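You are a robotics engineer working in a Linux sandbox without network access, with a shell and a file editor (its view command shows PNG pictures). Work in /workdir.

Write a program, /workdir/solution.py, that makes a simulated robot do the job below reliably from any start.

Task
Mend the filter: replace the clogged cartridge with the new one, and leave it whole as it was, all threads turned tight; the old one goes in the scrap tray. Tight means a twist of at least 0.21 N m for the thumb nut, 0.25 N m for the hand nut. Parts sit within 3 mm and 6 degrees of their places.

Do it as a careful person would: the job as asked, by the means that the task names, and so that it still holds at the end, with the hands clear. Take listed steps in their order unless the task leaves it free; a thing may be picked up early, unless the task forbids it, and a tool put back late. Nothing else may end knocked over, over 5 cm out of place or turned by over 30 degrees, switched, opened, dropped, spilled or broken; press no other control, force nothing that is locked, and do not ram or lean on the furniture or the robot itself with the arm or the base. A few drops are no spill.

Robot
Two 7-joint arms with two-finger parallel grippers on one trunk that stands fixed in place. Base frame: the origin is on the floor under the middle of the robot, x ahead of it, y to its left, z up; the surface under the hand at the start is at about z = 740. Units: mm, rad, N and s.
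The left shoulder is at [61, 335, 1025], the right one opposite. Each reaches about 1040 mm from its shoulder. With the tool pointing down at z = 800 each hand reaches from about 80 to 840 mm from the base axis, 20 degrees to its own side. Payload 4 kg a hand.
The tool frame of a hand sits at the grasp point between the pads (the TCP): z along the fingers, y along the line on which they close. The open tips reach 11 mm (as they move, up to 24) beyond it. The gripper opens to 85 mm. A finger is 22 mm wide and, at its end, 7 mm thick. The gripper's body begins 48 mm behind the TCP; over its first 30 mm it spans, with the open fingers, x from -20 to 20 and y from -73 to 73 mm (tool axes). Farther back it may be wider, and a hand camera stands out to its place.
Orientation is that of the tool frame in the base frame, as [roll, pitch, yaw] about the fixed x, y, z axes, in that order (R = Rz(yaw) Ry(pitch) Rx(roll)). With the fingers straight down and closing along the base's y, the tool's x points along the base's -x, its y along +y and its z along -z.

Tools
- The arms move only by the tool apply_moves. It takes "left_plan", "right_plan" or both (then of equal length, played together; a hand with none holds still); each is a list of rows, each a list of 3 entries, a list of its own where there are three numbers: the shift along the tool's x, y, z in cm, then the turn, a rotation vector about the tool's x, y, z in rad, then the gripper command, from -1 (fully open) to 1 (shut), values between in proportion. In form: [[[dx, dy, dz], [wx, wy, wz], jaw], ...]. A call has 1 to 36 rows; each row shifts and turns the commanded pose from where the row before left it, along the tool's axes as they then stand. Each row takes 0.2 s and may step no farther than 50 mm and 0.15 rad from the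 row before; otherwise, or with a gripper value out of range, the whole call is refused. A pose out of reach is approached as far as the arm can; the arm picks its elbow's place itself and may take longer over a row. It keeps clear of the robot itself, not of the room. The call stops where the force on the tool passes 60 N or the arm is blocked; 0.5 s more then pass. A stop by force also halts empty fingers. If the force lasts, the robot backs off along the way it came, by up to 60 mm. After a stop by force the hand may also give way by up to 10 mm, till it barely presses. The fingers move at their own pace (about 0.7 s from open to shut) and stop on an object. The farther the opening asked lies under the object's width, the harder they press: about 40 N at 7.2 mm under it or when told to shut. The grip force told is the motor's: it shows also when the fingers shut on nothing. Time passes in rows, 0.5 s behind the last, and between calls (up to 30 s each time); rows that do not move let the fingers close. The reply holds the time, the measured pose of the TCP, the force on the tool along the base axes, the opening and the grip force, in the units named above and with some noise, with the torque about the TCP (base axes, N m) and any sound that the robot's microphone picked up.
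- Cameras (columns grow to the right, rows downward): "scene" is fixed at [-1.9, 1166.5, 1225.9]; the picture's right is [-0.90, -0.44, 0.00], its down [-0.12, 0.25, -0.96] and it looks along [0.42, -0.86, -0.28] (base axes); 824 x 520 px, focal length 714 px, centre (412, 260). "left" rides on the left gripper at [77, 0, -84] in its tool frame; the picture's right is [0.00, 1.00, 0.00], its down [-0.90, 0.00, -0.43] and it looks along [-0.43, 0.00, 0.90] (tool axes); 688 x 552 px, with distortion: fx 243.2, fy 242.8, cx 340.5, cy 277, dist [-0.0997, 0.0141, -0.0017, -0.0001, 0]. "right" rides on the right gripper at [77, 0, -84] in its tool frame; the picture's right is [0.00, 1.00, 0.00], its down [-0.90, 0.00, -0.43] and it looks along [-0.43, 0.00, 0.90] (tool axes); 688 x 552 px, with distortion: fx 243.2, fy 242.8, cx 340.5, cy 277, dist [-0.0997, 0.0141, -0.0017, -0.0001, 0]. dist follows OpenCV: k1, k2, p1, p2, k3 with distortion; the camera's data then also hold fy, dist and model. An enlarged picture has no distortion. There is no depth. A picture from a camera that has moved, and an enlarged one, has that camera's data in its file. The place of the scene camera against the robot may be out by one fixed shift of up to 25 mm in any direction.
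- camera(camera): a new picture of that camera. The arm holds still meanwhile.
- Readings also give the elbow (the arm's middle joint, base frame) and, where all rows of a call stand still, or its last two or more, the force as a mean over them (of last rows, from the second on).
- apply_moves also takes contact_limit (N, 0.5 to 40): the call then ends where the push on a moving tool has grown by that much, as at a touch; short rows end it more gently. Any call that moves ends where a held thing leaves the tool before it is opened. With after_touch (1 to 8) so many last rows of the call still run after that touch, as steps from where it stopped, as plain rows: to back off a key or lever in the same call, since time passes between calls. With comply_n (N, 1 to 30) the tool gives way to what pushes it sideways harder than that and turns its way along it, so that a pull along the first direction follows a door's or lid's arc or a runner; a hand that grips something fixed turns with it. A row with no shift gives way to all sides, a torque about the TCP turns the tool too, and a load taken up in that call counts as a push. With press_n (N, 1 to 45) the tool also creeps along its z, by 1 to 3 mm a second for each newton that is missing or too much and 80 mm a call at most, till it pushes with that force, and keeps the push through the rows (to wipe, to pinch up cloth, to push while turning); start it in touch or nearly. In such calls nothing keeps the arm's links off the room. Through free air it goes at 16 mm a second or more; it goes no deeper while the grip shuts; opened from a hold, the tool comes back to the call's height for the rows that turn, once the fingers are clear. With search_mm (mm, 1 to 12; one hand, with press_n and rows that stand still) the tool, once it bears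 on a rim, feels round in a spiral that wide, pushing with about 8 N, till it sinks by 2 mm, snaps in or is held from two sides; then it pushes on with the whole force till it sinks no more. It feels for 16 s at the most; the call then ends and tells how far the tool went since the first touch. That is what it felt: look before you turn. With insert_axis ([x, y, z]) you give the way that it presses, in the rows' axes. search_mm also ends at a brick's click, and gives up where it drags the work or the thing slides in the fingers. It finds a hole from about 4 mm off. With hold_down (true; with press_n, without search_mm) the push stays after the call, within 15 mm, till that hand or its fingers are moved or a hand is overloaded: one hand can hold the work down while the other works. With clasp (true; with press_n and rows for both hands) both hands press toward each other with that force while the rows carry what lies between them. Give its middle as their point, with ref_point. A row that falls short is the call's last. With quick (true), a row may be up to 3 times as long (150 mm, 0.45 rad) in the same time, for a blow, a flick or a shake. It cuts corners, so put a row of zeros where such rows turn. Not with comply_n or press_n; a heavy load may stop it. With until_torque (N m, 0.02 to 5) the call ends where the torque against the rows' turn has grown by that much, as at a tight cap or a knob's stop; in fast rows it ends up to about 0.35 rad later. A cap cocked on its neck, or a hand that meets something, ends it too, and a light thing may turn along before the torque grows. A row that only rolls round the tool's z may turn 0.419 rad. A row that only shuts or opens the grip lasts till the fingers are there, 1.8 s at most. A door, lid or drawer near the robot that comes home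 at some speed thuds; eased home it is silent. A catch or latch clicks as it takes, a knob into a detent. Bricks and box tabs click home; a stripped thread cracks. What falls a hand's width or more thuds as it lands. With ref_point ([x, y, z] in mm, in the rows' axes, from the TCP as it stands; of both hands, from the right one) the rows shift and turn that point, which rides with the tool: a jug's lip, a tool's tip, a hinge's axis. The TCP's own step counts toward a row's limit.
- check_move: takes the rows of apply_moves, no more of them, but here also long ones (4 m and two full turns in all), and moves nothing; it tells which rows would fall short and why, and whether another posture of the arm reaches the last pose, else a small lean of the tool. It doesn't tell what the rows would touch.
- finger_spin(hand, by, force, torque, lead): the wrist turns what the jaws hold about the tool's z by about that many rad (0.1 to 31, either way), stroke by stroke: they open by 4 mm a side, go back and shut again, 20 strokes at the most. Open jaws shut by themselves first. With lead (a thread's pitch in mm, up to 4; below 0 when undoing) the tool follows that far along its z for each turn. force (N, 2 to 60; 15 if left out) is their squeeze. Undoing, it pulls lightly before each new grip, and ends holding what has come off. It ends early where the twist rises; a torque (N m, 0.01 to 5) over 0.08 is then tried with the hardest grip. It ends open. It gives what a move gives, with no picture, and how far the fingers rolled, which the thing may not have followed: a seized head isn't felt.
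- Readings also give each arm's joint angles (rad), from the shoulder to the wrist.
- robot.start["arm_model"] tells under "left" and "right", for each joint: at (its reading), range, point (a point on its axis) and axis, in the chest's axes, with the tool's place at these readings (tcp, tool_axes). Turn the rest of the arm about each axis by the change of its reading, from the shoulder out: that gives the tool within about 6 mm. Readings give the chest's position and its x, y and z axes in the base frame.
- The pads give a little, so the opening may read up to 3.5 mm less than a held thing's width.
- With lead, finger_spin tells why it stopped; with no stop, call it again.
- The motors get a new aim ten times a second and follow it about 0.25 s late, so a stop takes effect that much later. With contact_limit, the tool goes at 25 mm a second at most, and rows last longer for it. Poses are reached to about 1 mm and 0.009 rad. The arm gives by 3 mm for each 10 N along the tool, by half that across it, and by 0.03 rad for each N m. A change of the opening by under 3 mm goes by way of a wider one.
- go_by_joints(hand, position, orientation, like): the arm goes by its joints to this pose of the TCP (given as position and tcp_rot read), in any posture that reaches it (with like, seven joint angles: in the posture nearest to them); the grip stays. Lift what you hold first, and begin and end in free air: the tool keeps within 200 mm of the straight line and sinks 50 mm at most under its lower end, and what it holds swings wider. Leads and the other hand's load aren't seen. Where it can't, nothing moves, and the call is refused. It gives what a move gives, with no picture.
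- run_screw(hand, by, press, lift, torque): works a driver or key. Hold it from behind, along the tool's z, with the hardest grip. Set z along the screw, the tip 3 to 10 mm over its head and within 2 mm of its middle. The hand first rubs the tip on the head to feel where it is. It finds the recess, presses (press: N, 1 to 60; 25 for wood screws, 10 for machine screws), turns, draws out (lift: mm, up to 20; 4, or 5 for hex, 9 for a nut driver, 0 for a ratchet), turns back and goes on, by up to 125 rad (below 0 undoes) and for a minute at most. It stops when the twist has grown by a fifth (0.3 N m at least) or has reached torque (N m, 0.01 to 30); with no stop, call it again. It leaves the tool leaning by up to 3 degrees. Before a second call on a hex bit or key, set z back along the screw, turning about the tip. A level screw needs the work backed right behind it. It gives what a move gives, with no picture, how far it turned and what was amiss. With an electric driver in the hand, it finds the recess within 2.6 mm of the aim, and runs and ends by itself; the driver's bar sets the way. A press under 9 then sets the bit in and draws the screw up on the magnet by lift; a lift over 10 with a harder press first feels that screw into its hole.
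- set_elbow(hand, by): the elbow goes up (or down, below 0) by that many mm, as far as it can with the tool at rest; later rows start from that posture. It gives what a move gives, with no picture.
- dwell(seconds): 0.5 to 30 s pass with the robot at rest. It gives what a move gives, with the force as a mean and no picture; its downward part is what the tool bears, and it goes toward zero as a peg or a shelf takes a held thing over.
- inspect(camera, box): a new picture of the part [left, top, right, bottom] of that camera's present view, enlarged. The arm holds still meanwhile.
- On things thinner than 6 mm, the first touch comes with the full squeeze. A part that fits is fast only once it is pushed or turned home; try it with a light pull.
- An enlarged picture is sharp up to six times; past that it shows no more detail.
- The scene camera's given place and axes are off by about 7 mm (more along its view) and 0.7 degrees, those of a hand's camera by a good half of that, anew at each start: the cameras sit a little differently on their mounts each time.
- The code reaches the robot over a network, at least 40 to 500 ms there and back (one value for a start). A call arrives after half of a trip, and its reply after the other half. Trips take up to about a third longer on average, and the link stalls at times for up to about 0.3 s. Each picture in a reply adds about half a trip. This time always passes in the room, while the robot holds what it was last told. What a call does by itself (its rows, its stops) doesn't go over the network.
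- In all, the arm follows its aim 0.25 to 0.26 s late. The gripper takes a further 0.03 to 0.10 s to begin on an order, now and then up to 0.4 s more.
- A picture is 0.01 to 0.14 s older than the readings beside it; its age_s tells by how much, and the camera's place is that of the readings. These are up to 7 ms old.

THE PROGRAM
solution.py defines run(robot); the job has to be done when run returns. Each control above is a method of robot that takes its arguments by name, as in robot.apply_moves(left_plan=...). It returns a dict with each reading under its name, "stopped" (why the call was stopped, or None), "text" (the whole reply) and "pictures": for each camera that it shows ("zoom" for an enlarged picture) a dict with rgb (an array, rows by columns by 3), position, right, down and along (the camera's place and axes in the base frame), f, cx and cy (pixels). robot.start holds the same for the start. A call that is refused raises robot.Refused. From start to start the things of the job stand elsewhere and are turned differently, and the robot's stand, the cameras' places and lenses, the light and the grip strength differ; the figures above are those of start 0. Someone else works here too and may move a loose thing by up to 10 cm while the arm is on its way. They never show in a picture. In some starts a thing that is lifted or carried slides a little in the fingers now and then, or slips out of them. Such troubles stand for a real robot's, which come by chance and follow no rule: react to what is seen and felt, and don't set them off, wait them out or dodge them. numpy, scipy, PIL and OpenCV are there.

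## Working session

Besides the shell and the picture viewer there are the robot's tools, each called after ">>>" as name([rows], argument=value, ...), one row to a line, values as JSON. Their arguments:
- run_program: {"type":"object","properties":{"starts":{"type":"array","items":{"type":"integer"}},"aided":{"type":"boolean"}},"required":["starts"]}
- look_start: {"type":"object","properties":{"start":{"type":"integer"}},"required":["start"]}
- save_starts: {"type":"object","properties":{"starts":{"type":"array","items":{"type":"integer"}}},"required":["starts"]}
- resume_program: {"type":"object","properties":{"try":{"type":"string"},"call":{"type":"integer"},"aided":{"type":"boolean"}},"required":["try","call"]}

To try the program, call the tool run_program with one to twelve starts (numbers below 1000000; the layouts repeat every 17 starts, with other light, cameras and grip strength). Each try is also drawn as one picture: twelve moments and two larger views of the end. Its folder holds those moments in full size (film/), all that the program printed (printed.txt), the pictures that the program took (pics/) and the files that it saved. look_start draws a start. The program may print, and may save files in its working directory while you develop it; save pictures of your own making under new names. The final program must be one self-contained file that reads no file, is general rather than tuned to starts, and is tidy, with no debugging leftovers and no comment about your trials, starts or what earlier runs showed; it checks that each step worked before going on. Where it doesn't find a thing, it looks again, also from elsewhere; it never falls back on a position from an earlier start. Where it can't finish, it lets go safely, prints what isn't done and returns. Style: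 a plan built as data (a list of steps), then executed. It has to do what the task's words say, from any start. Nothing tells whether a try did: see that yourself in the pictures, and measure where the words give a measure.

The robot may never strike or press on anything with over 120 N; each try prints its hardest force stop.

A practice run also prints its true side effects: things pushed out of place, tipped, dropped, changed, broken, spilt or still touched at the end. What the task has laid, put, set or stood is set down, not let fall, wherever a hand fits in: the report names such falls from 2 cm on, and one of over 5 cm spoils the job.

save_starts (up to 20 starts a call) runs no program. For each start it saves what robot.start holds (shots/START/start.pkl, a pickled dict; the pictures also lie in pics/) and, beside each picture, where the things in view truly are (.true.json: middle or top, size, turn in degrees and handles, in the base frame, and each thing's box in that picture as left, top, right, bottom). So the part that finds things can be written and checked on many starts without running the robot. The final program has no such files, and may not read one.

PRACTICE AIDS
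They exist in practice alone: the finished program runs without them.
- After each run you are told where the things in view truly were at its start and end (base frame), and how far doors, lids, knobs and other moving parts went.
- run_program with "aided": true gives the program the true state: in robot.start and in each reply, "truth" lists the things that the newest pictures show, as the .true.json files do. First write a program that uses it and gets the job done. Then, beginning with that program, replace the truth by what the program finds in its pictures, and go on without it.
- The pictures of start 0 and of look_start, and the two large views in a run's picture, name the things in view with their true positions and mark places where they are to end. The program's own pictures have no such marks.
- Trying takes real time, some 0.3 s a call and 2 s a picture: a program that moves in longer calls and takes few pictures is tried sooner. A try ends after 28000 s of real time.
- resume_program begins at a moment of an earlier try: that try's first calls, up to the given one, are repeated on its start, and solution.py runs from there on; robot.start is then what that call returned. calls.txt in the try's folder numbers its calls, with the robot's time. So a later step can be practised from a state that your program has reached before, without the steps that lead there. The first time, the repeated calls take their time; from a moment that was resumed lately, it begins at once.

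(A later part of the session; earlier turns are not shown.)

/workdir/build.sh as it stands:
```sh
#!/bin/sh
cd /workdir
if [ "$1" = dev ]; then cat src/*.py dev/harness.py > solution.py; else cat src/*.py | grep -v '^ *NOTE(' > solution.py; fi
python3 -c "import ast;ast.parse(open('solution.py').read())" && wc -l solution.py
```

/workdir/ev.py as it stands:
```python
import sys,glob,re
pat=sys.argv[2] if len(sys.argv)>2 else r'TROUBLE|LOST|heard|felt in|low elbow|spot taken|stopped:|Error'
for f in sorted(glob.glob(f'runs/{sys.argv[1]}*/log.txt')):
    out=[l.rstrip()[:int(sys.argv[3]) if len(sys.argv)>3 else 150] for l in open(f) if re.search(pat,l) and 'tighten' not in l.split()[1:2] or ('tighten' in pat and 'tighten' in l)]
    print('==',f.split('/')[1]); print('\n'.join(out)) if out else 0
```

```bash
cd /workdir; python3 ev.py 027 "DROP|RECOVERED|FAILED|MISSED|Error|END" 130
```

```text
== 027_start120
[260/103] DROP hand nut row 2 of 4 foot 193 from axis 92
[1181/650] FAILED unscrew hand nut (array([412.,   3., 759.]), 89)
[1274/714] DROP filter cover row 0 of 2 foot 104 from axis 199
[1396/792] RECOVERED filter cover (array([290. ,  47. , 857.5]), 0) in 114
[1590/856] DROP thumb nut row 3 of 4 foot 62 from axis 114
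[1804/984] RECOVERED thumb nut (array([375., 483., 748.]), 0) in 200
[1853/1016] DROP clamp bar row 1 of 3 foot 62 from axis 309
[1966/1088] RECOVERED clamp bar (array([366., 779., 745.]), 0) in 102
[2024/1130] DROP clogged cartridge row 3 of 6 foot 62 from axis 214
[2160/1212] RECOVERED clogged cartridge (array([448., 532., 778.]), 0) in 126
[2325/1321] DROP clamp bar row 2 of 5 foot 193 from axis 55
[2440/1399] RECOVERED clamp bar (array([484., 424., 745.]), 0) in 107
[2745/1537] DROP filter cover row 0 of 2 foot 10 from axis 191
[2784/1565] RECOVERED filter cover (array([290. ,  48. , 857.5]), 0) in 29
[2901/1643] END
== 027_start121
[232/105] DROP hand nut row 0 of 2 foot 41 from axis 129
[336/187] RECOVERED hand nut (array([525., 233., 750.]), 0) in 91
[363/214] DROP sealing washer row 1 of 2 foot 104 from axis 119
[445/282] RECOVERED sealing washer (array([462., -69., 745.]), 0) in 76
[760/453] DROP clogged cartridge row 2 of 6 foot 61 from axis 185
[850/525] RECOVERED clogged cartridge (array([455., 189., 778.]), 0) in 82
[916/578] DROP new cartridge row 1 of 2 foot 20 from axis 293
[952/606] RECOVERED new cartridge (array([427., 284., 778.]), 0) in 26
[1026/672] DROP clamp bar row 5 of 8 foot 188 from axis 198
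[1118/745] RECOVERED clamp bar (array([507., 618., 745.]), 0) in 83
[1406/893] DROP filter cover row 1 of 2 foot 62 from axis 264
[1469/939] RECOVERED filter cover (array([584. , 342. , 857.5]), 0) in 54
[1756/1091] END
== 027_start122
[520/241] DROP thumb nut row 0 of 1 foot 62 from axis 122
[626/320] RECOVERED thumb nut (array([458., -15., 748.]), 0) in 93
[659/344] DROP clamp bar row 0 of 1 foot 188 from axis 117
[1196/748] MISSED clamp bar (array([424., 190., 782.]), 68)
[1231/779] FAILED take_off clamp bar (array([424., 190., 782.]), 68)
[1270/811] DROP clogged cartridge row 0 of 3 foot 118 from axis 84
[1452/935] RECOVERED clogged cartridge (array([312., 550., 778.]), 0) in 173
[1534/994] DROP new cartridge row 0 of 2 foot 10 from axis 183
[1570/1022] RECOVERED new cartridge (array([289.,  36., 778.]), 0) in 28
[1690/1104] RECOVERED new cartridge (array([347., 694., 778.]), 0) in 28
[1807/1179] RECOVERED new cartridge (array([344., 692., 778.]), 0) in 30
[1937/1259] RECOVERED new cartridge (array([347., 688., 778.]), 0) in 34
[1972/1284] FAILED put_on new cartridge (array([347., 688., 778.]), 0)
[2012/1312] DROP thumb nut row 3 of 4 foot 193 from axis 114
[2113/1389] RECOVERED thumb nut (array([458., -15., 748.]), 0) in 89
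[2344/1493] DROP filter cover row 2 of 4 foot 160 from axis 161
[3006/1970] FAILED put_on filter cover (array([534., 275., 806.]), 154)
[3053/2010] DROP sealing washer row 1 of 2 foot 192 from axis 0
[3153/2087] RECOVERED sealing washer (array([537.,  21., 745.]), 0) in 91
[3270/2161] RECOVERED sealing washer (array([537.,  21., 745.]), 0) in 30
[3349/2226] FAILED put_on sealing washer (array([537.,  21., 745.]), 0)
[3582/2329] END
== 027_start123
[239/104] DROP hand nut row 0 of 2 foot 41 from axis 140
[286/135] RECOVERED hand nut (array([474.,  83., 750.]), 0) in 33
[596/299] DROP clamp bar row 4 of 5 foot 193 from axis 30
[654/351] RECOVERED clamp bar (array([354., 171., 841.]), 0) in 51
[738/413] DROP clogged cartridge row 1 of 2 foot 146 from axis 73
[998/591] RECOVERED clogged cartridge (array([450., 632., 778.]), 0) in 253
[1088/657] DROP new cartridge row 2 of 3 foot 20 from axis 494
[1191/730] RECOVERED new cartridge (array([361., 763., 778.]), 0) in 95
[1354/850] DROP thumb nut row 0 of 3 foot 90 from axis 247
[1473/935] RECOVERED thumb nut (array([524.,  11., 748.]), 0) in 107
[1708/1042] DROP filter cover row 2 of 4 foot 160 from axis 158
[1844/1151] RECOVERED filter cover (array([361. , 448. , 857.5]), 0) in 75
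[1900/1198] RECOVERED filter cover (array([360. , 392. , 857.5]), 0) in 24
[1975/1257] DROP sealing washer row 1 of 2 foot 192 from axis 113
[2155/1404] FAILED put_on sealing washer (array([401., 269., 745.]), 0)
[2374/1498] END
== 027_start124
[357/190] DROP filter cover row 0 of 3 foot 20 from axis 302
[508/298] RECOVERED filter cover (array([429. , 192. , 857.5]), 0) in 142
[695/366] DROP thumb nut row 1 of 3 foot 173 from axis 0
[787/431] RECOVERED thumb nut (array([587., 100., 863.]), 0) in 79
[938/532] DROP clogged cartridge row 6 of 9 foot 62 from axis 266
[1049/609] RECOVERED clogged cartridge (array([618., 376., 778.]), 0) in 101
[1139/679] DROP new cartridge row 2 of 3 foot 61 from axis 44
[1343/811] RECOVERED new cartridge (array([585., 520., 778.]), 0) in 192
[1471/901] DROP thumb nut row 1 of 2 foot 62 from axis 225
[1521/932] RECOVERED thumb nut (array([498., 307., 748.]), 0) in 38
[1756/1033] DROP filter cover row 4 of 5 foot 192 from axis 160
[1912/1139] RECOVERED filter cover (array([506. , 410. , 857.5]), 0) in 145
[2243/1310] END
== 027_start125
[304/133] DROP sealing washer row 8 of 9 foot 62 from axis 439
[421/206] RECOVERED sealing washer (array([530., 592., 745.]), 180) in 104
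[464/236] DROP filter cover row 1 of 8 foot 77 from axis 0
[533/295] RECOVERED filter cover (array([406. , 130. , 883.5]), 0) in 61
[820/425] DROP clamp bar row 1 of 4 foot 193 from axis 50
[928/500] RECOVERED clamp bar (array([361., 493., 745.]), 0) in 99
[973/535] DROP clogged cartridge row 1 of 2 foot 146 from axis 35
[1082/609] RECOVERED clogged cartridge (array([357., 626., 778.]), 0) in 101
[1188/680] DROP new cartridge row 2 of 5 foot 30 from axis 363
[1309/750] RECOVERED new cartridge (array([355., 659., 778.]), 0) in 110
[1405/812] RECOVERED new cartridge (array([354., 658., 778.]), 0) in 32
[1489/871] DROP clamp bar row 0 of 2 foot 41 from axis 256
[1590/941] RECOVERED clamp bar (array([364., 492., 745.]), 0) in 93
[2015/1165] DROP hand nut row 2 of 3 foot 193 from axis 0
[2074/1204] RECOVERED hand nut (array([511., 381., 750.]), 0) in 48
[2314/1303] END
== 027_start126
[608/304] DROP clogged cartridge row 0 of 2 foot 83 from axis 86
[708/378] RECOVERED clogged cartridge (array([320., 195., 778.]), 0) in 91
[1096/610] DROP filter cover row 1 of 4 foot 192 from axis 80
[1965/1232] FAILED put_on filter cover (array([458., 517., 806.]), 154)
[2061/1303] RECOVERED sealing washer (array([432., 426., 745.]), 0) in 24
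[2156/1378] RECOVERED sealing washer (array([432., 426., 745.]), 0) in 27
[2238/1445] RECOVERED sealing washer (array([432., 426., 745.]), 0) in 22
[2320/1518] RECOVERED sealing washer (array([431., 426., 745.]), 0) in 23
[2363/1550] DROP sealing washer row 1 of 3 foot 192 from axis 74
[2367/1552] FAILED put_on sealing washer (array([488., 236., 939.]), 0)
[2581/1648] END
== 027_start127
[292/137] DROP sealing washer row 0 of 3 foot 62 from axis 181
[328/165] RECOVERED sealing washer (array([466., 263., 745.]), 0) in 28
[562/268] DROP thumb nut row 0 of 3 foot 153 from axis 0
[662/333] RECOVERED thumb nut (array([522., 125., 863.]), 0) in 88
[901/501] DROP clamp bar row 0 of 2 foot 41 from axis 274
[999/575] RECOVERED clamp bar (array([397., 506., 745.]), 0) in 90
[1308/727] DROP filter cover row 4 of 7 foot 97 from axis 0
[1434/822] RECOVERED filter cover (array([522. , 125. , 883.5]), 0) in 119
[1503/875] DROP sealing washer row 0 of 4 foot 95 from axis 109
[1610/949] RECOVERED sealing washer (array([489., 316., 745.]), 0) in 95
[1892/1084] END
== 027_start128
[316/162] DROP filter cover row 0 of 3 foot 76 from axis 289
[401/231] RECOVERED filter cover (array([311. , 492. , 857.5]), 0) in 76
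[627/329] DROP clamp bar row 0 of 2 foot 41 from axis 512
[663/358] RECOVERED clamp bar (array([369., 634., 745.]), 0) in 25
[745/427] DROP new cartridge row 1 of 2 foot 20 from axis 255
[781/455] RECOVERED new cartridge (array([390., 362., 778.]), 0) in 26
[1349/744] END
== 027_start129
[640/310] DROP clogged cartridge row 0 of 2 foot 193 from axis 21
[982/533] RECOVERED clogged cartridge (array([361., 738., 778.]), 0) in 333
[1452/790] DROP sealing washer row 2 of 11 foot 20 from axis 489
[1499/818] RECOVERED sealing washer (array([439., 616., 745.]), 0) in 32
[1598/875] DROP hand nut row 1 of 2 foot 62 from axis 142
[2110/1255] RECOVERED hand nut (array([509., 288., 750.]), 0) in 34
[2340/1353] END
== 027_start130
[282/136] DROP sealing washer row 0 of 2 foot 179 from axis 0
[314/163] RECOVERED sealing washer (array([396.,  90., 898.]), 0) in 24
[390/222] RECOVERED sealing washer (array([348., -94., 745.]), 0) in 28
[726/392] DROP clogged cartridge row 0 of 2 foot 146 from axis 60
[833/468] RECOVERED clogged cartridge (array([537., 363., 778.]), 0) in 99
[913/528] DROP new cartridge row 0 of 3 foot 61 from axis 90
[1024/608] RECOVERED new cartridge (array([504., 377., 778.]), 0) in 102
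[1099/670] DROP clamp bar row 0 of 9 foot 20 from axis 443
[1139/699] RECOVERED clamp bar (array([531., 572., 745.]), 0) in 27
[1225/760] DROP thumb nut row 3 of 4 foot 193 from axis 114
[1330/836] RECOVERED thumb nut (array([390., 288., 748.]), 0) in 94
[1650/1004] DROP hand nut row 1 of 2 foot 20 from axis 187
[1697/1035] RECOVERED hand nut (array([560., 181., 750.]), 0) in 34
[1919/1131] END
== 027_start131
[356/164] DROP filter cover row 6 of 8 foot 174 from axis 0
[431/223] RECOVERED filter cover (array([382. ,  60. , 883.5]), 0) in 66
[723/348] DROP clamp bar row 3 of 5 foot 104 from axis 260
[837/420] RECOVERED clamp bar (array([354., 605., 745.]), 0) in 103
[893/458] DROP clogged cartridge row 6 of 7 foot 62 from axis 306
[1060/566] RECOVERED clogged cartridge (array([576.,  78., 778.]), 0) in 158
[1143/622] DROP new cartridge row 1 of 2 foot 61 from axis 119
[1575/867] RECOVERED new cartridge (array([366., 273., 778.]), 0) in 111
[1930/1034] DROP filter cover row 1 of 2 foot 20 from axis 399
[1979/1062] RECOVERED filter cover (array([493. , 443. , 857.5]), 0) in 36
[2310/1217] END
```

```bash
cd /workdir; grep -c DROP runs/027_*/log.txt | awk -F: '{s+=$2} END{print s" drops"}'; w(){ echo "=== $1"; awk -v a=$2 -v b=$3 '{split(substr($1,2),p,"/"); if(p[1]+0>=a&&p[1]+0<=b) print}' runs/027_start$1/log.txt | grep -v -E "poses|stroke|pull|carry|   see" | cut -c1-190; }; w 120 258 560; w 123 1974 2060
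```

```text
65 drops
=== 120
[260/103] DROP hand nut row 2 of 4 foot 193 from axis 92
[262/104]    heard: thud
[264/105] TROUBLE the hand nut slipped out of the fingers
[264/105] STEP unscrew hand nut
[277/111]    T hand nut [412.0, 3.0, 759.0] yaw -130.0 tilt 89
[305/131]    fitted hand nut [411.  12. 765.] 740.0 0.64 [413.5    8.19 759.  ] [ 0.76 -0.65  0.  ]
[323/140]    fitted hand nut [474. 396. 780.] 740.0 0.24 [467.4  419.75 750.  ] [0. 0. 1.]
[338/149]    fitted hand nut [447. 204. 825.] 875.0 0.25 [436.45 200.55 894.  ] [1.   0.05 0.  ]
[353/158]    fitted hand nut [414. 252. 750.] 875.0 0.25 [414.62 240.31 894.  ] [ 1.   -0.08  0.  ]
[367/167]    fitted hand nut [ 510. -117.  750.] 740.0 0.45 [ 504.15 -108.25  759.  ] [1.   0.03 0.  ]
[367/167] TRACKED hand nut [413.5    8.19 759.  ] up [ 0.76 -0.65  0.  ] err [1.5  5.19 0.  ] tilt 89 from axis 193
[367/167]    found hand nut [413.5    8.19 759.  ] [ 0.76 -0.65  0.  ]
[377/170] TROUBLE the hand cannot get at the hand nut
[377/170] STEP unscrew hand nut
[417/196]    fitted hand nut [486. 432. 750.] 740.0 0.25 [467.62 421.36 750.  ] [0. 0. 1.]
[433/205]    fitted hand nut [480. 390. 800.] 740.0 0.24 [465.6  413.02 759.  ] [0.02 1.   0.  ]
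[449/214]    fitted hand nut [735. 207. 750.] 740.0 0.3 [729.99 217.56 736.93] [0.01 0.98 0.19]
[463/223]    fitted hand nut [840. 249. 750.] 740.0 0.47 [816.75 258.06 759.  ] [ 1.   -0.03  0.  ]
[478/232]    fitted hand nut [654. 198. 780.] 740.0 0.3 [641.74 205.93 759.  ] [0.18 0.98 0.  ]
[510/251]    fitted hand nut [411.  12. 765.] 740.0 0.65 [413.42   8.01 759.  ] [ 0.76 -0.65  0.  ]
[526/260]    fitted hand nut [477. 390. 780.] 740.0 0.24 [466.52 412.85 759.  ] [0. 1. 0.]
[543/269]    fitted hand nut [ 510. -111.  750.] 740.0 0.43 [ 503.55 -104.49  759.  ] [1.   0.01 0.  ]
[559/278]    fitted hand nut [510. -69. 750.] 740.0 0.47 [502.64 -66.24 759.  ] [1.   0.05 0.  ]
=== 123
[1975/1257] DROP sealing washer row 1 of 2 foot 192 from axis 113
[1976/1258]    heard: thud
[1978/1259] TROUBLE the sealing washer slipped out of the fingers
[1978/1259] STEP put_on sealing washer
[1985/1265]    T sealing washer [401.0, 269.0, 745.0] yaw -63.0 tilt 0
[2007/1285]    fitted sealing washer [402. 270. 750.] 740.0 1.04 [400.69 267.74 745.  ] [0. 0. 1.]
[2007/1285] TRACKED sealing washer [400.69 267.74 745.  ] up [0. 0. 1.] err [-0.31 -1.26  0.  ] tilt 0 from axis 110
[2007/1285]    found sealing washer [400.69 267.74 745.  ] [0. 0. 1.]
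[2012/1288] TROUBLE the hand cannot get at the sealing washer
[2012/1288] STEP put_on sealing washer
[2040/1314]    fitted sealing washer [402. 270. 750.] 740.0 1.04 [400.98 267.93 745.  ] [0. 0. 1.]
[2040/1314] TRACKED sealing washer [400.98 267.93 745.  ] up [0. 0. 1.] err [-0.02 -1.07  0.  ] tilt 0 from axis 110
[2040/1314]    found sealing washer [400.98 267.93 745.  ] [0. 0. 1.]
[2046/1317] TROUBLE the hand cannot get at the sealing washer
[2046/1317] STEP put_on sealing washer
```

```bash
cd /workdir && w(){ echo "=== $1"; awk -v a=$2 -v b=$3 '{split(substr($1,2),p,"/"); if(p[1]+0>=a&&p[1]+0<=b) print}' runs/027_start$1/log.txt | grep -v -E "poses|stroke|pull|carry|   see" | cut -c1-190; }; w 126 1095 1600
```

```text
=== 126
[1096/610] DROP filter cover row 1 of 4 foot 192 from axis 80
[1099/612] TROUBLE the filter cover slipped out of the fingers
[1099/612] STEP put_on filter cover
[1105/618]    T filter cover [410.0, 492.0, 806.0] yaw 158.0 tilt 154
[1124/636] tell 0.21637204 0.15622237
[1124/636]    fitted filter cover [490.5  238.96 884.  ] 766.0 0.16 [495.25 250.33 828.  ] [0.99 0.13 0.  ]
[1139/645] tell 0.08227342 0.054951943
[1139/645]    fitted filter cover [387. 492. 750.] 740.0 0.52 [389.46 488.54 754.09] [-0.21  0.02  0.98]
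[1150/654] tell 0.07492025 0.05187294
[1150/654]    fitted filter cover [405. 456. 825.] 740.0 0.5 [388.84 489.04 752.24] [ 0.21 -0.78  0.59]
[1165/663] tell 0.13913836 0.1458257
[1165/663]    fitted filter cover [489. 303. 750.] 766.0 0.18 [483.99 318.92 828.  ] [-0.98 -0.19 -0.  ]
[1178/673] tell 0.13280222 0.1041616
[1178/673]    fitted filter cover [426. 393. 905.] 740.0 0.2 [415.7  400.69 858.  ] [0. 0. 1.]
[1207/691] tell 0.16460826 0.07877315
[1207/691]    fitted filter cover [786. 543. 750.] 740.0 0.25 [756.69 535.76 802.  ] [0.96 0.27 0.  ]
[1224/701] tell 0.066464536 0.08326479
[1224/701]    fitted filter cover [393. 534. 880.] 740.0 0.45 [389.33 487.9  756.95] [-0.45 -0.4   0.8 ]
[1238/710] tell 0.28004614 0.054508958
[1238/710]    fitted filter cover [663. 387. 750.] 740.0 0.24 [671.89 396.33 802.  ] [ 0.23 -0.97  0.  ]
[1250/719] tell 0.056130275 0.15761845
[1250/719]    fitted filter cover [360. 465. 750.] 740.0 0.53 [389.48 488.68 756.32] [-0.53 -0.08 -0.85]
[1263/728] tell 0.10843506 0.15024659
[1263/728]    fitted filter cover [471. 339. 825.] 740.0 0.19 [485.3  314.32 802.  ] [-0.92 -0.4  -0.  ]
[1263/728] TRACKED filter cover [389.48 488.68 756.32] up [-0.53 -0.08 -0.85] err [-20.52  -3.32 -49.68] tilt 154 from axis 266
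[1263/728]    found filter cover [389.48 488.68 756.32] [-0.53 -0.08 -0.85]
[1270/731] spot taken filter cover [423. 444.]
[1274/734] TROUBLE the hand cannot get at the filter cover
[1274/734] STEP put_on filter cover
[1305/760] tell 0.06962246 0.07923207
[1305/760]    fitted filter cover [390. 492. 750.] 740.0 0.53 [389.35 488.53 754.36] [-0.18  0.72 -0.67]
[1317/769] tell 0.11839163 0.11148466
[1317/769]    fitted filter cover [369. 453. 825.] 740.0 0.42 [389.35 488.99 752.56] [-0.06  1.   -0.02]
[1330/778] tell 0.13741773 0.19170454
[1330/778]    fitted filter cover [483. 312. 750.] 764.0 0.18 [482.91 319.77 826.  ] [-0.99 -0.14 -0.  ]
[1342/787] tell 0.168449 0.19805439
[1342/787]    fitted filter cover [444. 285. 825.] 766.0 0.18 [466.76 294.41 828.  ] [-0.87  0.5  -0.  ]
[1354/797] tell 0.07241642 0.07783196
[1354/797]    fitted filter cover [351. 417. 880.] 740.0 0.24 [373.95 432.18 858.  ] [-0. -0. -1.]
[1384/816] tell 0.073826626 0.088238016
[1384/816]    fitted filter cover [414. 456. 825.] 740.0 0.49 [389.13 489.24 751.27] [ 0.03 -0.78  0.62]
[1398/826] tell 0.13321571 0.09652293
[1398/826]    fitted filter cover [432. 393. 905.] 740.0 0.19 [425.18 401.18 858.  ] [0. 0. 1.]
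[1413/835] tell 0.17289318 0.07584352
[1413/835]    fitted filter cover [786. 543. 750.] 740.0 0.25 [757.33 532.67 802.  ] [0.96 0.27 0.  ]
[1428/845] tell 0.09848977 0.10195742
[1428/845]    fitted filter cover [351. 396. 880.] 740.0 0.24 [373.98 426.16 858.  ] [-0. -0. -1.]
[1443/854] tell 0.15506479 0.1872465
[1443/854]    fitted filter cover [567. 426. 880.] 740.0 0.3 [578.74 447.67 802.  ] [-0.96 -0.27 -0.  ]
[1443/854] TRACKED filter cover [389.35 488.53 754.36] up [-0.18  0.72 -0.67] err [-20.65  -3.47 -51.64] tilt 154 from axis 265
[1443/854]    found filter cover [389.35 488.53 754.36] [-0.18  0.72 -0.67]
[1449/857] TROUBLE the hand cannot get at the filter cover
[1449/857] STEP put_on filter cover
[1481/883] tell 0.10116228 0.094485305
[1481/883]    fitted filter cover [390. 492. 750.] 740.0 0.53 [389.16 488.31 754.17] [ 0.12 -0.71  0.69]
[1494/892] tell 0.09469701 0.08450917
[1494/892]    fitted filter cover [372. 453. 825.] 740.0 0.42 [388.69 490.2  758.05] [ 0.19 -0.9  -0.39]
[1507/901] tell 0.11627799 0.24580708
[1507/901]    fitted filter cover [489. 330. 750.] 740.0 0.35 [479.57 315.25 802.  ] [-0.63  0.78 -0.  ]
[1519/910] tell 0.15051197 0.16585653
[1519/910]    fitted filter cover [471. 294. 780.] 766.0 0.33 [484.59 295.08 828.  ] [-0.9   0.43 -0.  ]
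[1532/920] tell 0.061978202 0.08671639
[1532/920]    fitted filter cover [354. 417. 880.] 740.0 0.24 [374.89 431.31 858.  ] [-0. -0. -1.]
[1560/939] tell 0.13658457 0.1735019
[1560/939]    fitted filter cover [414. 456. 825.] 740.0 0.43 [393.63 490.19 802.  ] [-0.91 -0.41 -0.  ]
[1572/948] tell 0.17125629 0.07501325
[1572/948]    fitted filter cover [786. 546. 765.] 740.0 0.25 [757.58 532.19 802.  ] [0.97 0.26 0.  ]
[1588/958] tell 0.08101595 0.06291087
[1588/958]    fitted filter cover [432. 393. 905.] 740.0 0.19 [395.74 415.69 802.  ] [0.18 0.98 0.  ]
[1600/967] tell 0.1055781 0.095865846
[1600/967]    fitted filter cover [351. 396. 880.] 740.0 0.24 [373.68 425.76 858.  ] [0. 0. 1.]
```

```bash
cd /workdir && ls && wc -l src/*.py && ./build.sh && python3 dev/lint.py && awk 'length>120' solution.py | head && wc -l solution.py
```

```text
build.sh
dev
ev.py
mkexp.py
mont.py
pics
runs
shots
show.py
solution.py
src
start0
summ.py
   90 src/00_head.py
  234 src/10_hand.py
  331 src/20_sight.py
  119 src/22_fallen.py
  905 src/30_job.py
 1679 total
1656 solution.py
unused top ['run']
unread attrs set()
1656 solution.py
```

```bash
cd /workdir && cat src/00_head.py src/10_hand.py
```

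```text
"""Replace the clogged cartridge of the rainwater filter and build the filter up again.

Lengths are in mm, angles in rad, forces in N, twists in N m; places are in the base frame.
"""
import contextlib
import functools
import itertools
import math
from dataclasses import dataclass, replace

import cv2
import numpy as np
from scipy.ndimage import binary_closing, binary_opening, gaussian_filter1d
from scipy.optimize import least_squares
from scipy.spatial.transform import Rotation

TABLE = 740.0
CELL = 3.0
ROD_TOP = TABLE + 173.0
SPIGOT = 36.0               # of each cartridge from the rod
SPIGOT_TOP = TABLE + 40.0
BOWL_RADIUS, BOWL_TOP = 67.5, TABLE + 36.0
PLATE_TOP, PIPE_TOP = TABLE + 6.0, TABLE + 24.0
LEAFLET_HEIGHT, LEAFLET_SLOPE = 270.0, 1.6
GAP = 20.0                  # under a part that is carried
CLEAR = ROD_TOP + GAP       # the foot of a part that is carried passes over everything at this height
TRAY_SIZE = (150.0, 120.0, 35.0)
TRAY_FLOOR = TABLE + 4.0
ATTEMPTS = 6
CAMERA_BEHIND = 77.0        # of the hand's camera behind the TCP
HIGH = TABLE + 305.0        # an empty hand passes over everything at this height
NEAREST = 270.0             # the camera keeps this far ahead of the trunk
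TRIANGLE = np.array([[0.0, 0.0], [-60.0, 125.0], [-40.0, -130.0]])      # places to look from, about a thing
# Poses to look at the hand nut from: the wrist's swing, and the TCP's distance from the rod and height over the nut.
ROD_STANDS = ((0, 77, 120), (0, 0, 65), (-1.9, 0, 65), (-1.9, 60, 65), (1.9, 0, 110), (1.9, 0, 65))
HOVER = 65.0                # of the hand over its gripping height for a close look
SWING = 2.5                 # the wrist may turn this far from the middle of its range
PULL = 2.8                  # a nut is lifted in such steps to feel whether its thread holds
FINGER_ROW = 290            # the fingers show below this row of a picture
STOWED = ((0.0, -0.3, 0.0, 1.3, 0.0, 1.1), (0.0, 0.25, 0.0, 0.55, 0.0, 0.5))    # the idle arm's joints, best first


@dataclass(frozen=True)
class Part:
    name: str
    colour: str
    width: float            # between the jaws
    height: float           # from its foot to its top face
    piece: float            # the height of the piece at its top that it is gripped by
    face: float             # radius of its top face
    radius: float           # of the room it takes up
    seat: float             # of its foot over the table, in the filter
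    grip: float             # of the TCP over its foot
    aside: float = 0.0      # of its middle ahead of the TCP, so that the hand misses the rod
    lead: float = 0.0       # of its thread
    travel: float = 0.0     # along its thread, from tight to free
    twist: float = 0.0      # that it is turned tight with
    free: float = CLEAR     # the height of its foot from which it can leave the filter sideways
    mark: float = 0.0       # radius of a ring that only its underside shows
    pip: float = 0.0        # stands up from its top face by this much
    tell: tuple = ()        # width, height and rise of another piece, which tells its top end from its foot


HAND_NUT = Part("hand nut", "black", 38.0, 20.0, 20.0, 16.7, 19.0, 163.0, 24.0, lead=1.0, travel=6.3, twist=0.36,
                mark=4.5)
WASHER = Part("sealing washer", "red", 28.0, 10.0, 10.0, 13.3, 14.0, 153.0, 25.5)
COVER = Part("filter cover", "blue", 44.0, 127.0, 18.0, 20.7, 62.0, 26.0, 133.5, tell=(123.0, 109.0, -63.5))
THUMB_NUT = Part("thumb nut", "yellow", 30.0, 16.0, 14.0, 14.5, 15.0, 106.0, 26.0, lead=1.5, travel=10.0, twist=0.3,
                 mark=10.0, tell=(20.0, 4.0, -7.0))
BAR = Part("clamp bar", "yellow", 24.0, 10.0, 10.0, 12.0, 50.0, 96.0, 26.0, aside=30.0)
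OLD = Part("clogged cartridge", "brown", 36.0, 70.0, 70.0, 17.9, 18.0, 26.0, 76.0, free=BOWL_TOP + 25.0,
           pip=7.0, tell=(10.0, 7.0, 38.5))
NEW = replace(OLD, name="new cartridge", colour="white")
CARBON = replace(OLD, name="carbon cartridge", colour="green")


class Trouble(Exception):
    """A step that did not work."""


class OutOfReach(Trouble):
    """The arm fell short of a pose without touching anything."""


class Lost(Trouble):
    """A part is not where it should be."""

    def __init__(self, part, what):
        super().__init__(f"the {part.name} {what}")
        self.part = part


# ---------------------------------------------------------------- the arms

def wrap(angle):
    return (angle + math.pi) % (2 * math.pi) - math.pi


def aligned(yaw, near):
    """Of the two ways along a line, the one that is nearer to another way."""
    return near + wrap(2 * (yaw - near)) / 2


def unit(angle):
    return np.array([np.cos(angle), np.sin(angle)])


def turn(vector):
    return Rotation.from_rotvec(vector).as_matrix()


def tool_axes(heading, lean=0.0):
    """Fingers down and the camera looking along `heading`; a lean tips the fingers that way too."""
    c, s = math.cos(heading), math.sin(heading)
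    return np.array([[-c, -s, 0.0], [-s, c, 0.0], [0.0, 0.0, -1.0]]) @ turn([0.0, -lean, 0.0])


@functools.cache
def hand_skin(opening):
    """Points that fill out the fingers, links, body, wrist and fittings of a hand, in its own axes."""
    jaw = opening / 2
    boxes = [((-11, 11), (jaw, jaw + 8), (-20, 23)), ((-14, 14), (jaw, jaw + 30), (-45, -22)),
             ((-20, 20), (0, 70), (-95, -48)), ((-40, 40), (0, 40), (-310, -100)), ((-54, -32), (0, 17), (-126, -86)),
             ((62, 95), (0, 17), (-120, -87)), ((40, 76), (0, 45), (-165, -140))]
    half = [point for box in boxes
            for point in itertools.product(*(np.linspace(low, high, 2 + int((high - low) / 14)) for low, high in box))]
    return np.concatenate([half, np.multiply(half, [1, -1, 1])])


def jaw_for(opening):
    return float(np.clip(1.0 - opening / 42.5, -1.0, 1.0))


class Hand:
    """One arm. It keeps its aim as a place, a heading that is not wrapped, and a lean.

    Where the robot has tipped the tool out of that aim, `askew` holds by how much, and the next move takes it out.
    """

    def __init__(self, robot, side):
        self.robot, self.side = robot, side
        self.model = robot.start["arm_model"][side]
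        self.chest = np.array(robot.start["chest position"], float)
        shoulder, elbow, wrist = np.array(self.model["point"])[1::2]
        self.shoulder = self.chest + shoulder
        self.outward = math.copysign(1.0, shoulder[1])
        self.length = np.linalg.norm(wrist - self.model["tcp"])
        upper, lower = self.links = np.linalg.norm(elbow - shoulder), np.linalg.norm(wrist - elbow)
        folded = np.linalg.norm([upper, 0.0] + lower * unit(self.model["range"][3][1]))
        self.span = (folded + 20.0, upper + lower - 15.0)
        self.jaw, self.load, self.snug = -1.0, None, 0.0
        self.read(robot.start)
        self.heading, self.lean = self.measured_heading(), 0.0
        self.aim_here()

    def read(self, reply):
        key = self.side + "_"
        self.pos = np.array(reply[key + "position"], float)
        self.rot = Rotation.from_euler("xyz", reply[key + "tcp_rot"]).as_matrix()
        self.joints = np.array(reply[key + "joint angles"], float)
        self.width = reply[key + "gripper_width"]
        self.force = np.array(reply.get(key + "mean force", reply[key + "wrist_force"]), float)
        self.twist = reply[key + "torque"][2]
        self.stopped = reply["stopped"]

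    def measured_heading(self):
        return math.atan2(-self.rot[0, 1], self.rot[1, 1])

    def miss_turn(self):
        """The turn from the aim to how the tool stands."""
        return Rotation.from_matrix(tool_axes(self.heading, self.lean).T @ self.rot).as_rotvec()

    def aim_here(self):
        self.heading += wrap(self.measured_heading() - self.heading)
        self.aim, self.askew = self.pos.copy(), self.miss_turn()

    def easy_heading(self, xy):
        """The heading that leaves the wrist in the middle of its range."""
        return math.atan2(self.shoulder[1] - xy[1], self.shoulder[0] - xy[0]) % (2 * math.pi)

    def within_range(self, xy, heading):
        easy = self.easy_heading(xy)
        return easy + wrap(heading - easy)

    def stretch(self, pos, heading=0.0, lean=0.0):
        """By how much a pose is too far from the shoulder or, below zero, too near."""
        along = tool_axes(heading, lean)[:, 2]
        wrist = pos - self.length * along - self.shoulder
        distance, (upper, lower) = np.linalg.norm(wrist), self.links
        if not self.span[0] <= distance <= self.span[1]:
            return distance - np.clip(distance, *self.span)
        at_wrist = math.acos((distance ** 2 + lower ** 2 - upper ** 2) / (2 * distance * lower))
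        slope = math.asin(wrist[2] / distance) - at_wrist
        forearm = [*(math.cos(slope) * unit(math.atan2(wrist[1], wrist[0]))), math.sin(slope)]
        return float(along @ forearm < math.cos(self.model["range"][5][1] - 0.07))

    def reachable(self, pos, heading=0.0, lean=0.0):
        """The nearest place at the same height that the arm reaches."""
        pos = np.array(pos, float)
        for _ in range(100):
            stretch = self.stretch(pos, heading, lean)
            if not stretch:
                break
            pos[:2] += math.copysign(4.0, stretch) * unit(self.easy_heading(pos))
        return pos

    def by_joints(self, pos, rot, like):
        self.read(self.robot.go_by_joints(
            hand=self.side, position=[float(v) for v in pos], like=[float(v) for v in like],
            orientation=Rotation.from_matrix(rot).as_euler("xyz").tolist()))

    def unwind(self):
        """In free air, bring the elbow upright and the wrist to the middle of its range."""
        heading = self.easy_heading(self.aim)
        self.by_joints(self.aim, tool_axes(heading), [wrap(math.pi - heading), 0.2, 0.0, 1.5, 0.0, 1.45, 0.0])
        self.heading, self.lean, self.askew = heading, 0.0, np.zeros(3)

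    def posed(self, joints):
        """Where the joints and the TCP would be at these angles, and the tool's axes."""
        rot, shift, points = np.eye(3), self.chest, []
        for axis, point, angle in zip(self.model["axis"], self.model["point"], joints - self.model["at"]):
            points.append(shift + rot @ point)
            step = turn(np.array(axis) * angle)
            shift, rot = shift + rot @ (point - step @ point), rot @ step
        return np.array([*points, shift + rot @ self.model["tcp"]]), rot @ np.array(self.model["tool_axes"]).T

    def stow(self):
        """Raise the arm in front of its own shoulder, out of the other arm's way and clear of the scene camera."""
        camera = self.robot.start["pictures"]["scene"]["position"]

        def clearance(joints):
            points = self.posed(joints)[0]
            return min(np.linalg.norm(np.linspace(points[:-1], points[1:]) - camera, axis=2).min(), 200.0)

        joints = max((np.array([*posture, np.clip(self.joints[6], -2.6, 2.6)]) for posture in STOWED), key=clearance)
        points, rot = self.posed(joints)
        self.by_joints(points[-1], rot, joints)

    def still(self, count=1):
        return [[[0.0, 0.0, 0.0], [0.0, 0.0, 0.0], self.jaw]] * count

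    def play(self, rows, **options):
        for first in range(0, len(rows), 36):
            self.read(self.robot.apply_moves(**{self.side + "_plan": rows[first:first + 36]}, **options))
            if self.stopped:
                break

    def take(self, part):
        self.load, self.snug = part, self.width

    def check_load(self):
        if self.load and self.width < self.snug - 3.5:
            part, self.load = self.load, None
            raise Lost(part, "slipped out of the fingers")

    def move(self, pos, heading=None, lean=None, step=40.0, hold=0, **options):
        """A straight move. False where it ended early; the aim is then where it got to."""
        shift = np.array(pos, float) - self.aim
        swing = 0.0 if heading is None else heading - self.heading
        tip = 0.0 if lean is None else lean - self.lean
        angle = math.hypot(swing, tip) + np.linalg.norm(self.askew)
        count = max(1, math.ceil(np.linalg.norm(shift) / step), math.ceil(angle / 0.145))
        frames = [tool_axes(self.heading + swing * share, self.lean + tip * share) @ turn(self.askew * (1 - share))
                  for share in np.linspace(0, 1, count + 1)]
        rows = [[(a.T @ shift / count / 10).tolist(), Rotation.from_matrix(a.T @ b).as_rotvec().tolist(), self.jaw]
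                for a, b in zip(frames, frames[1:])]
        self.play(rows + self.still(hold), **options)
        done = 1.0
        if self.stopped and abs(swing) * 60.0 > np.linalg.norm(shift):
            done = np.clip(0.5 + wrap(self.measured_heading() - self.heading - swing / 2) / swing, 0.0, 1.0)
        elif self.stopped and shift @ shift > 0.01:
            done = np.clip((self.pos - self.aim) @ shift / (shift @ shift), 0.0, 1.0)
        self.aim, self.heading, self.lean = self.aim + shift * done, self.heading + swing * done, self.lean + tip * done
        self.askew = self.askew * (1 - done)
        astray = (np.linalg.norm(self.pos - self.aim) > 10.0
                  or abs(wrap(self.measured_heading() - self.heading)) > 0.1)
        if astray:
            self.aim_here()
        self.check_load()
        return not (self.stopped or astray)

    def go(self, pos, heading=None, lean=None, **options):
        """A straight move through free air."""
        if self.move(pos, heading, lean, **options):
            return
        if self.stopped:
            raise Trouble(f"the hand did not get to {np.round(pos)}: {self.stopped}")
        raise OutOfReach(f"the hand does not reach {np.round(pos)}")

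    def to_height(self, z, **options):
        return self.move([self.aim[0], self.aim[1], z], **options)

    def settle(self, tolerance=0.4):
        """Take out what the arm misses its aim by."""
        goal, self.askew = tool_axes(self.heading, self.lean), np.zeros(3)
        for _ in range(5):
            miss, twist = self.aim - self.pos, -self.miss_turn()
            askew = np.linalg.norm(twist) > 0.008
            if np.linalg.norm(miss[:2]) < tolerance and abs(miss[2]) < 2 * tolerance and not askew:
                return
            if np.linalg.norm(miss) > 25 or np.linalg.norm(twist) > 0.14:
                raise Trouble("the arm does not reach its aim")
            self.play([[(goal.T @ miss * 0.08).tolist(), (twist * 0.8 * askew).tolist(), self.jaw]] + self.still())
            self.check_load()

    def set_jaw(self, opening, wait=1):
        self.jaw = jaw_for(opening)
        self.play(self.still(wait))

    def feel_in(self):
        """Feel round for the hole under the held part, and push the part on."""
        self.play(self.still(), press_n=8.0, search_mm=4.0)
        self.aim_here()
        self.check_load()

    def tighten(self, part):
        """Turn a nut until the twist is reached. True where it was."""
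        self.load = None
        reply = self.robot.finger_spin(hand=self.side, by=4.0, force=20.0, torque=part.twist, lead=part.lead)
        self.read(reply)
        self.aim_here()
        self.heading, self.jaw = self.within_range(self.aim, self.heading), jaw_for(self.width)
        NOTE("tighten", reply["text"][-150:].replace("\n", " | "), self.heading - self.easy_heading(self.aim))
        return "rose to the torque" in reply["text"]
```

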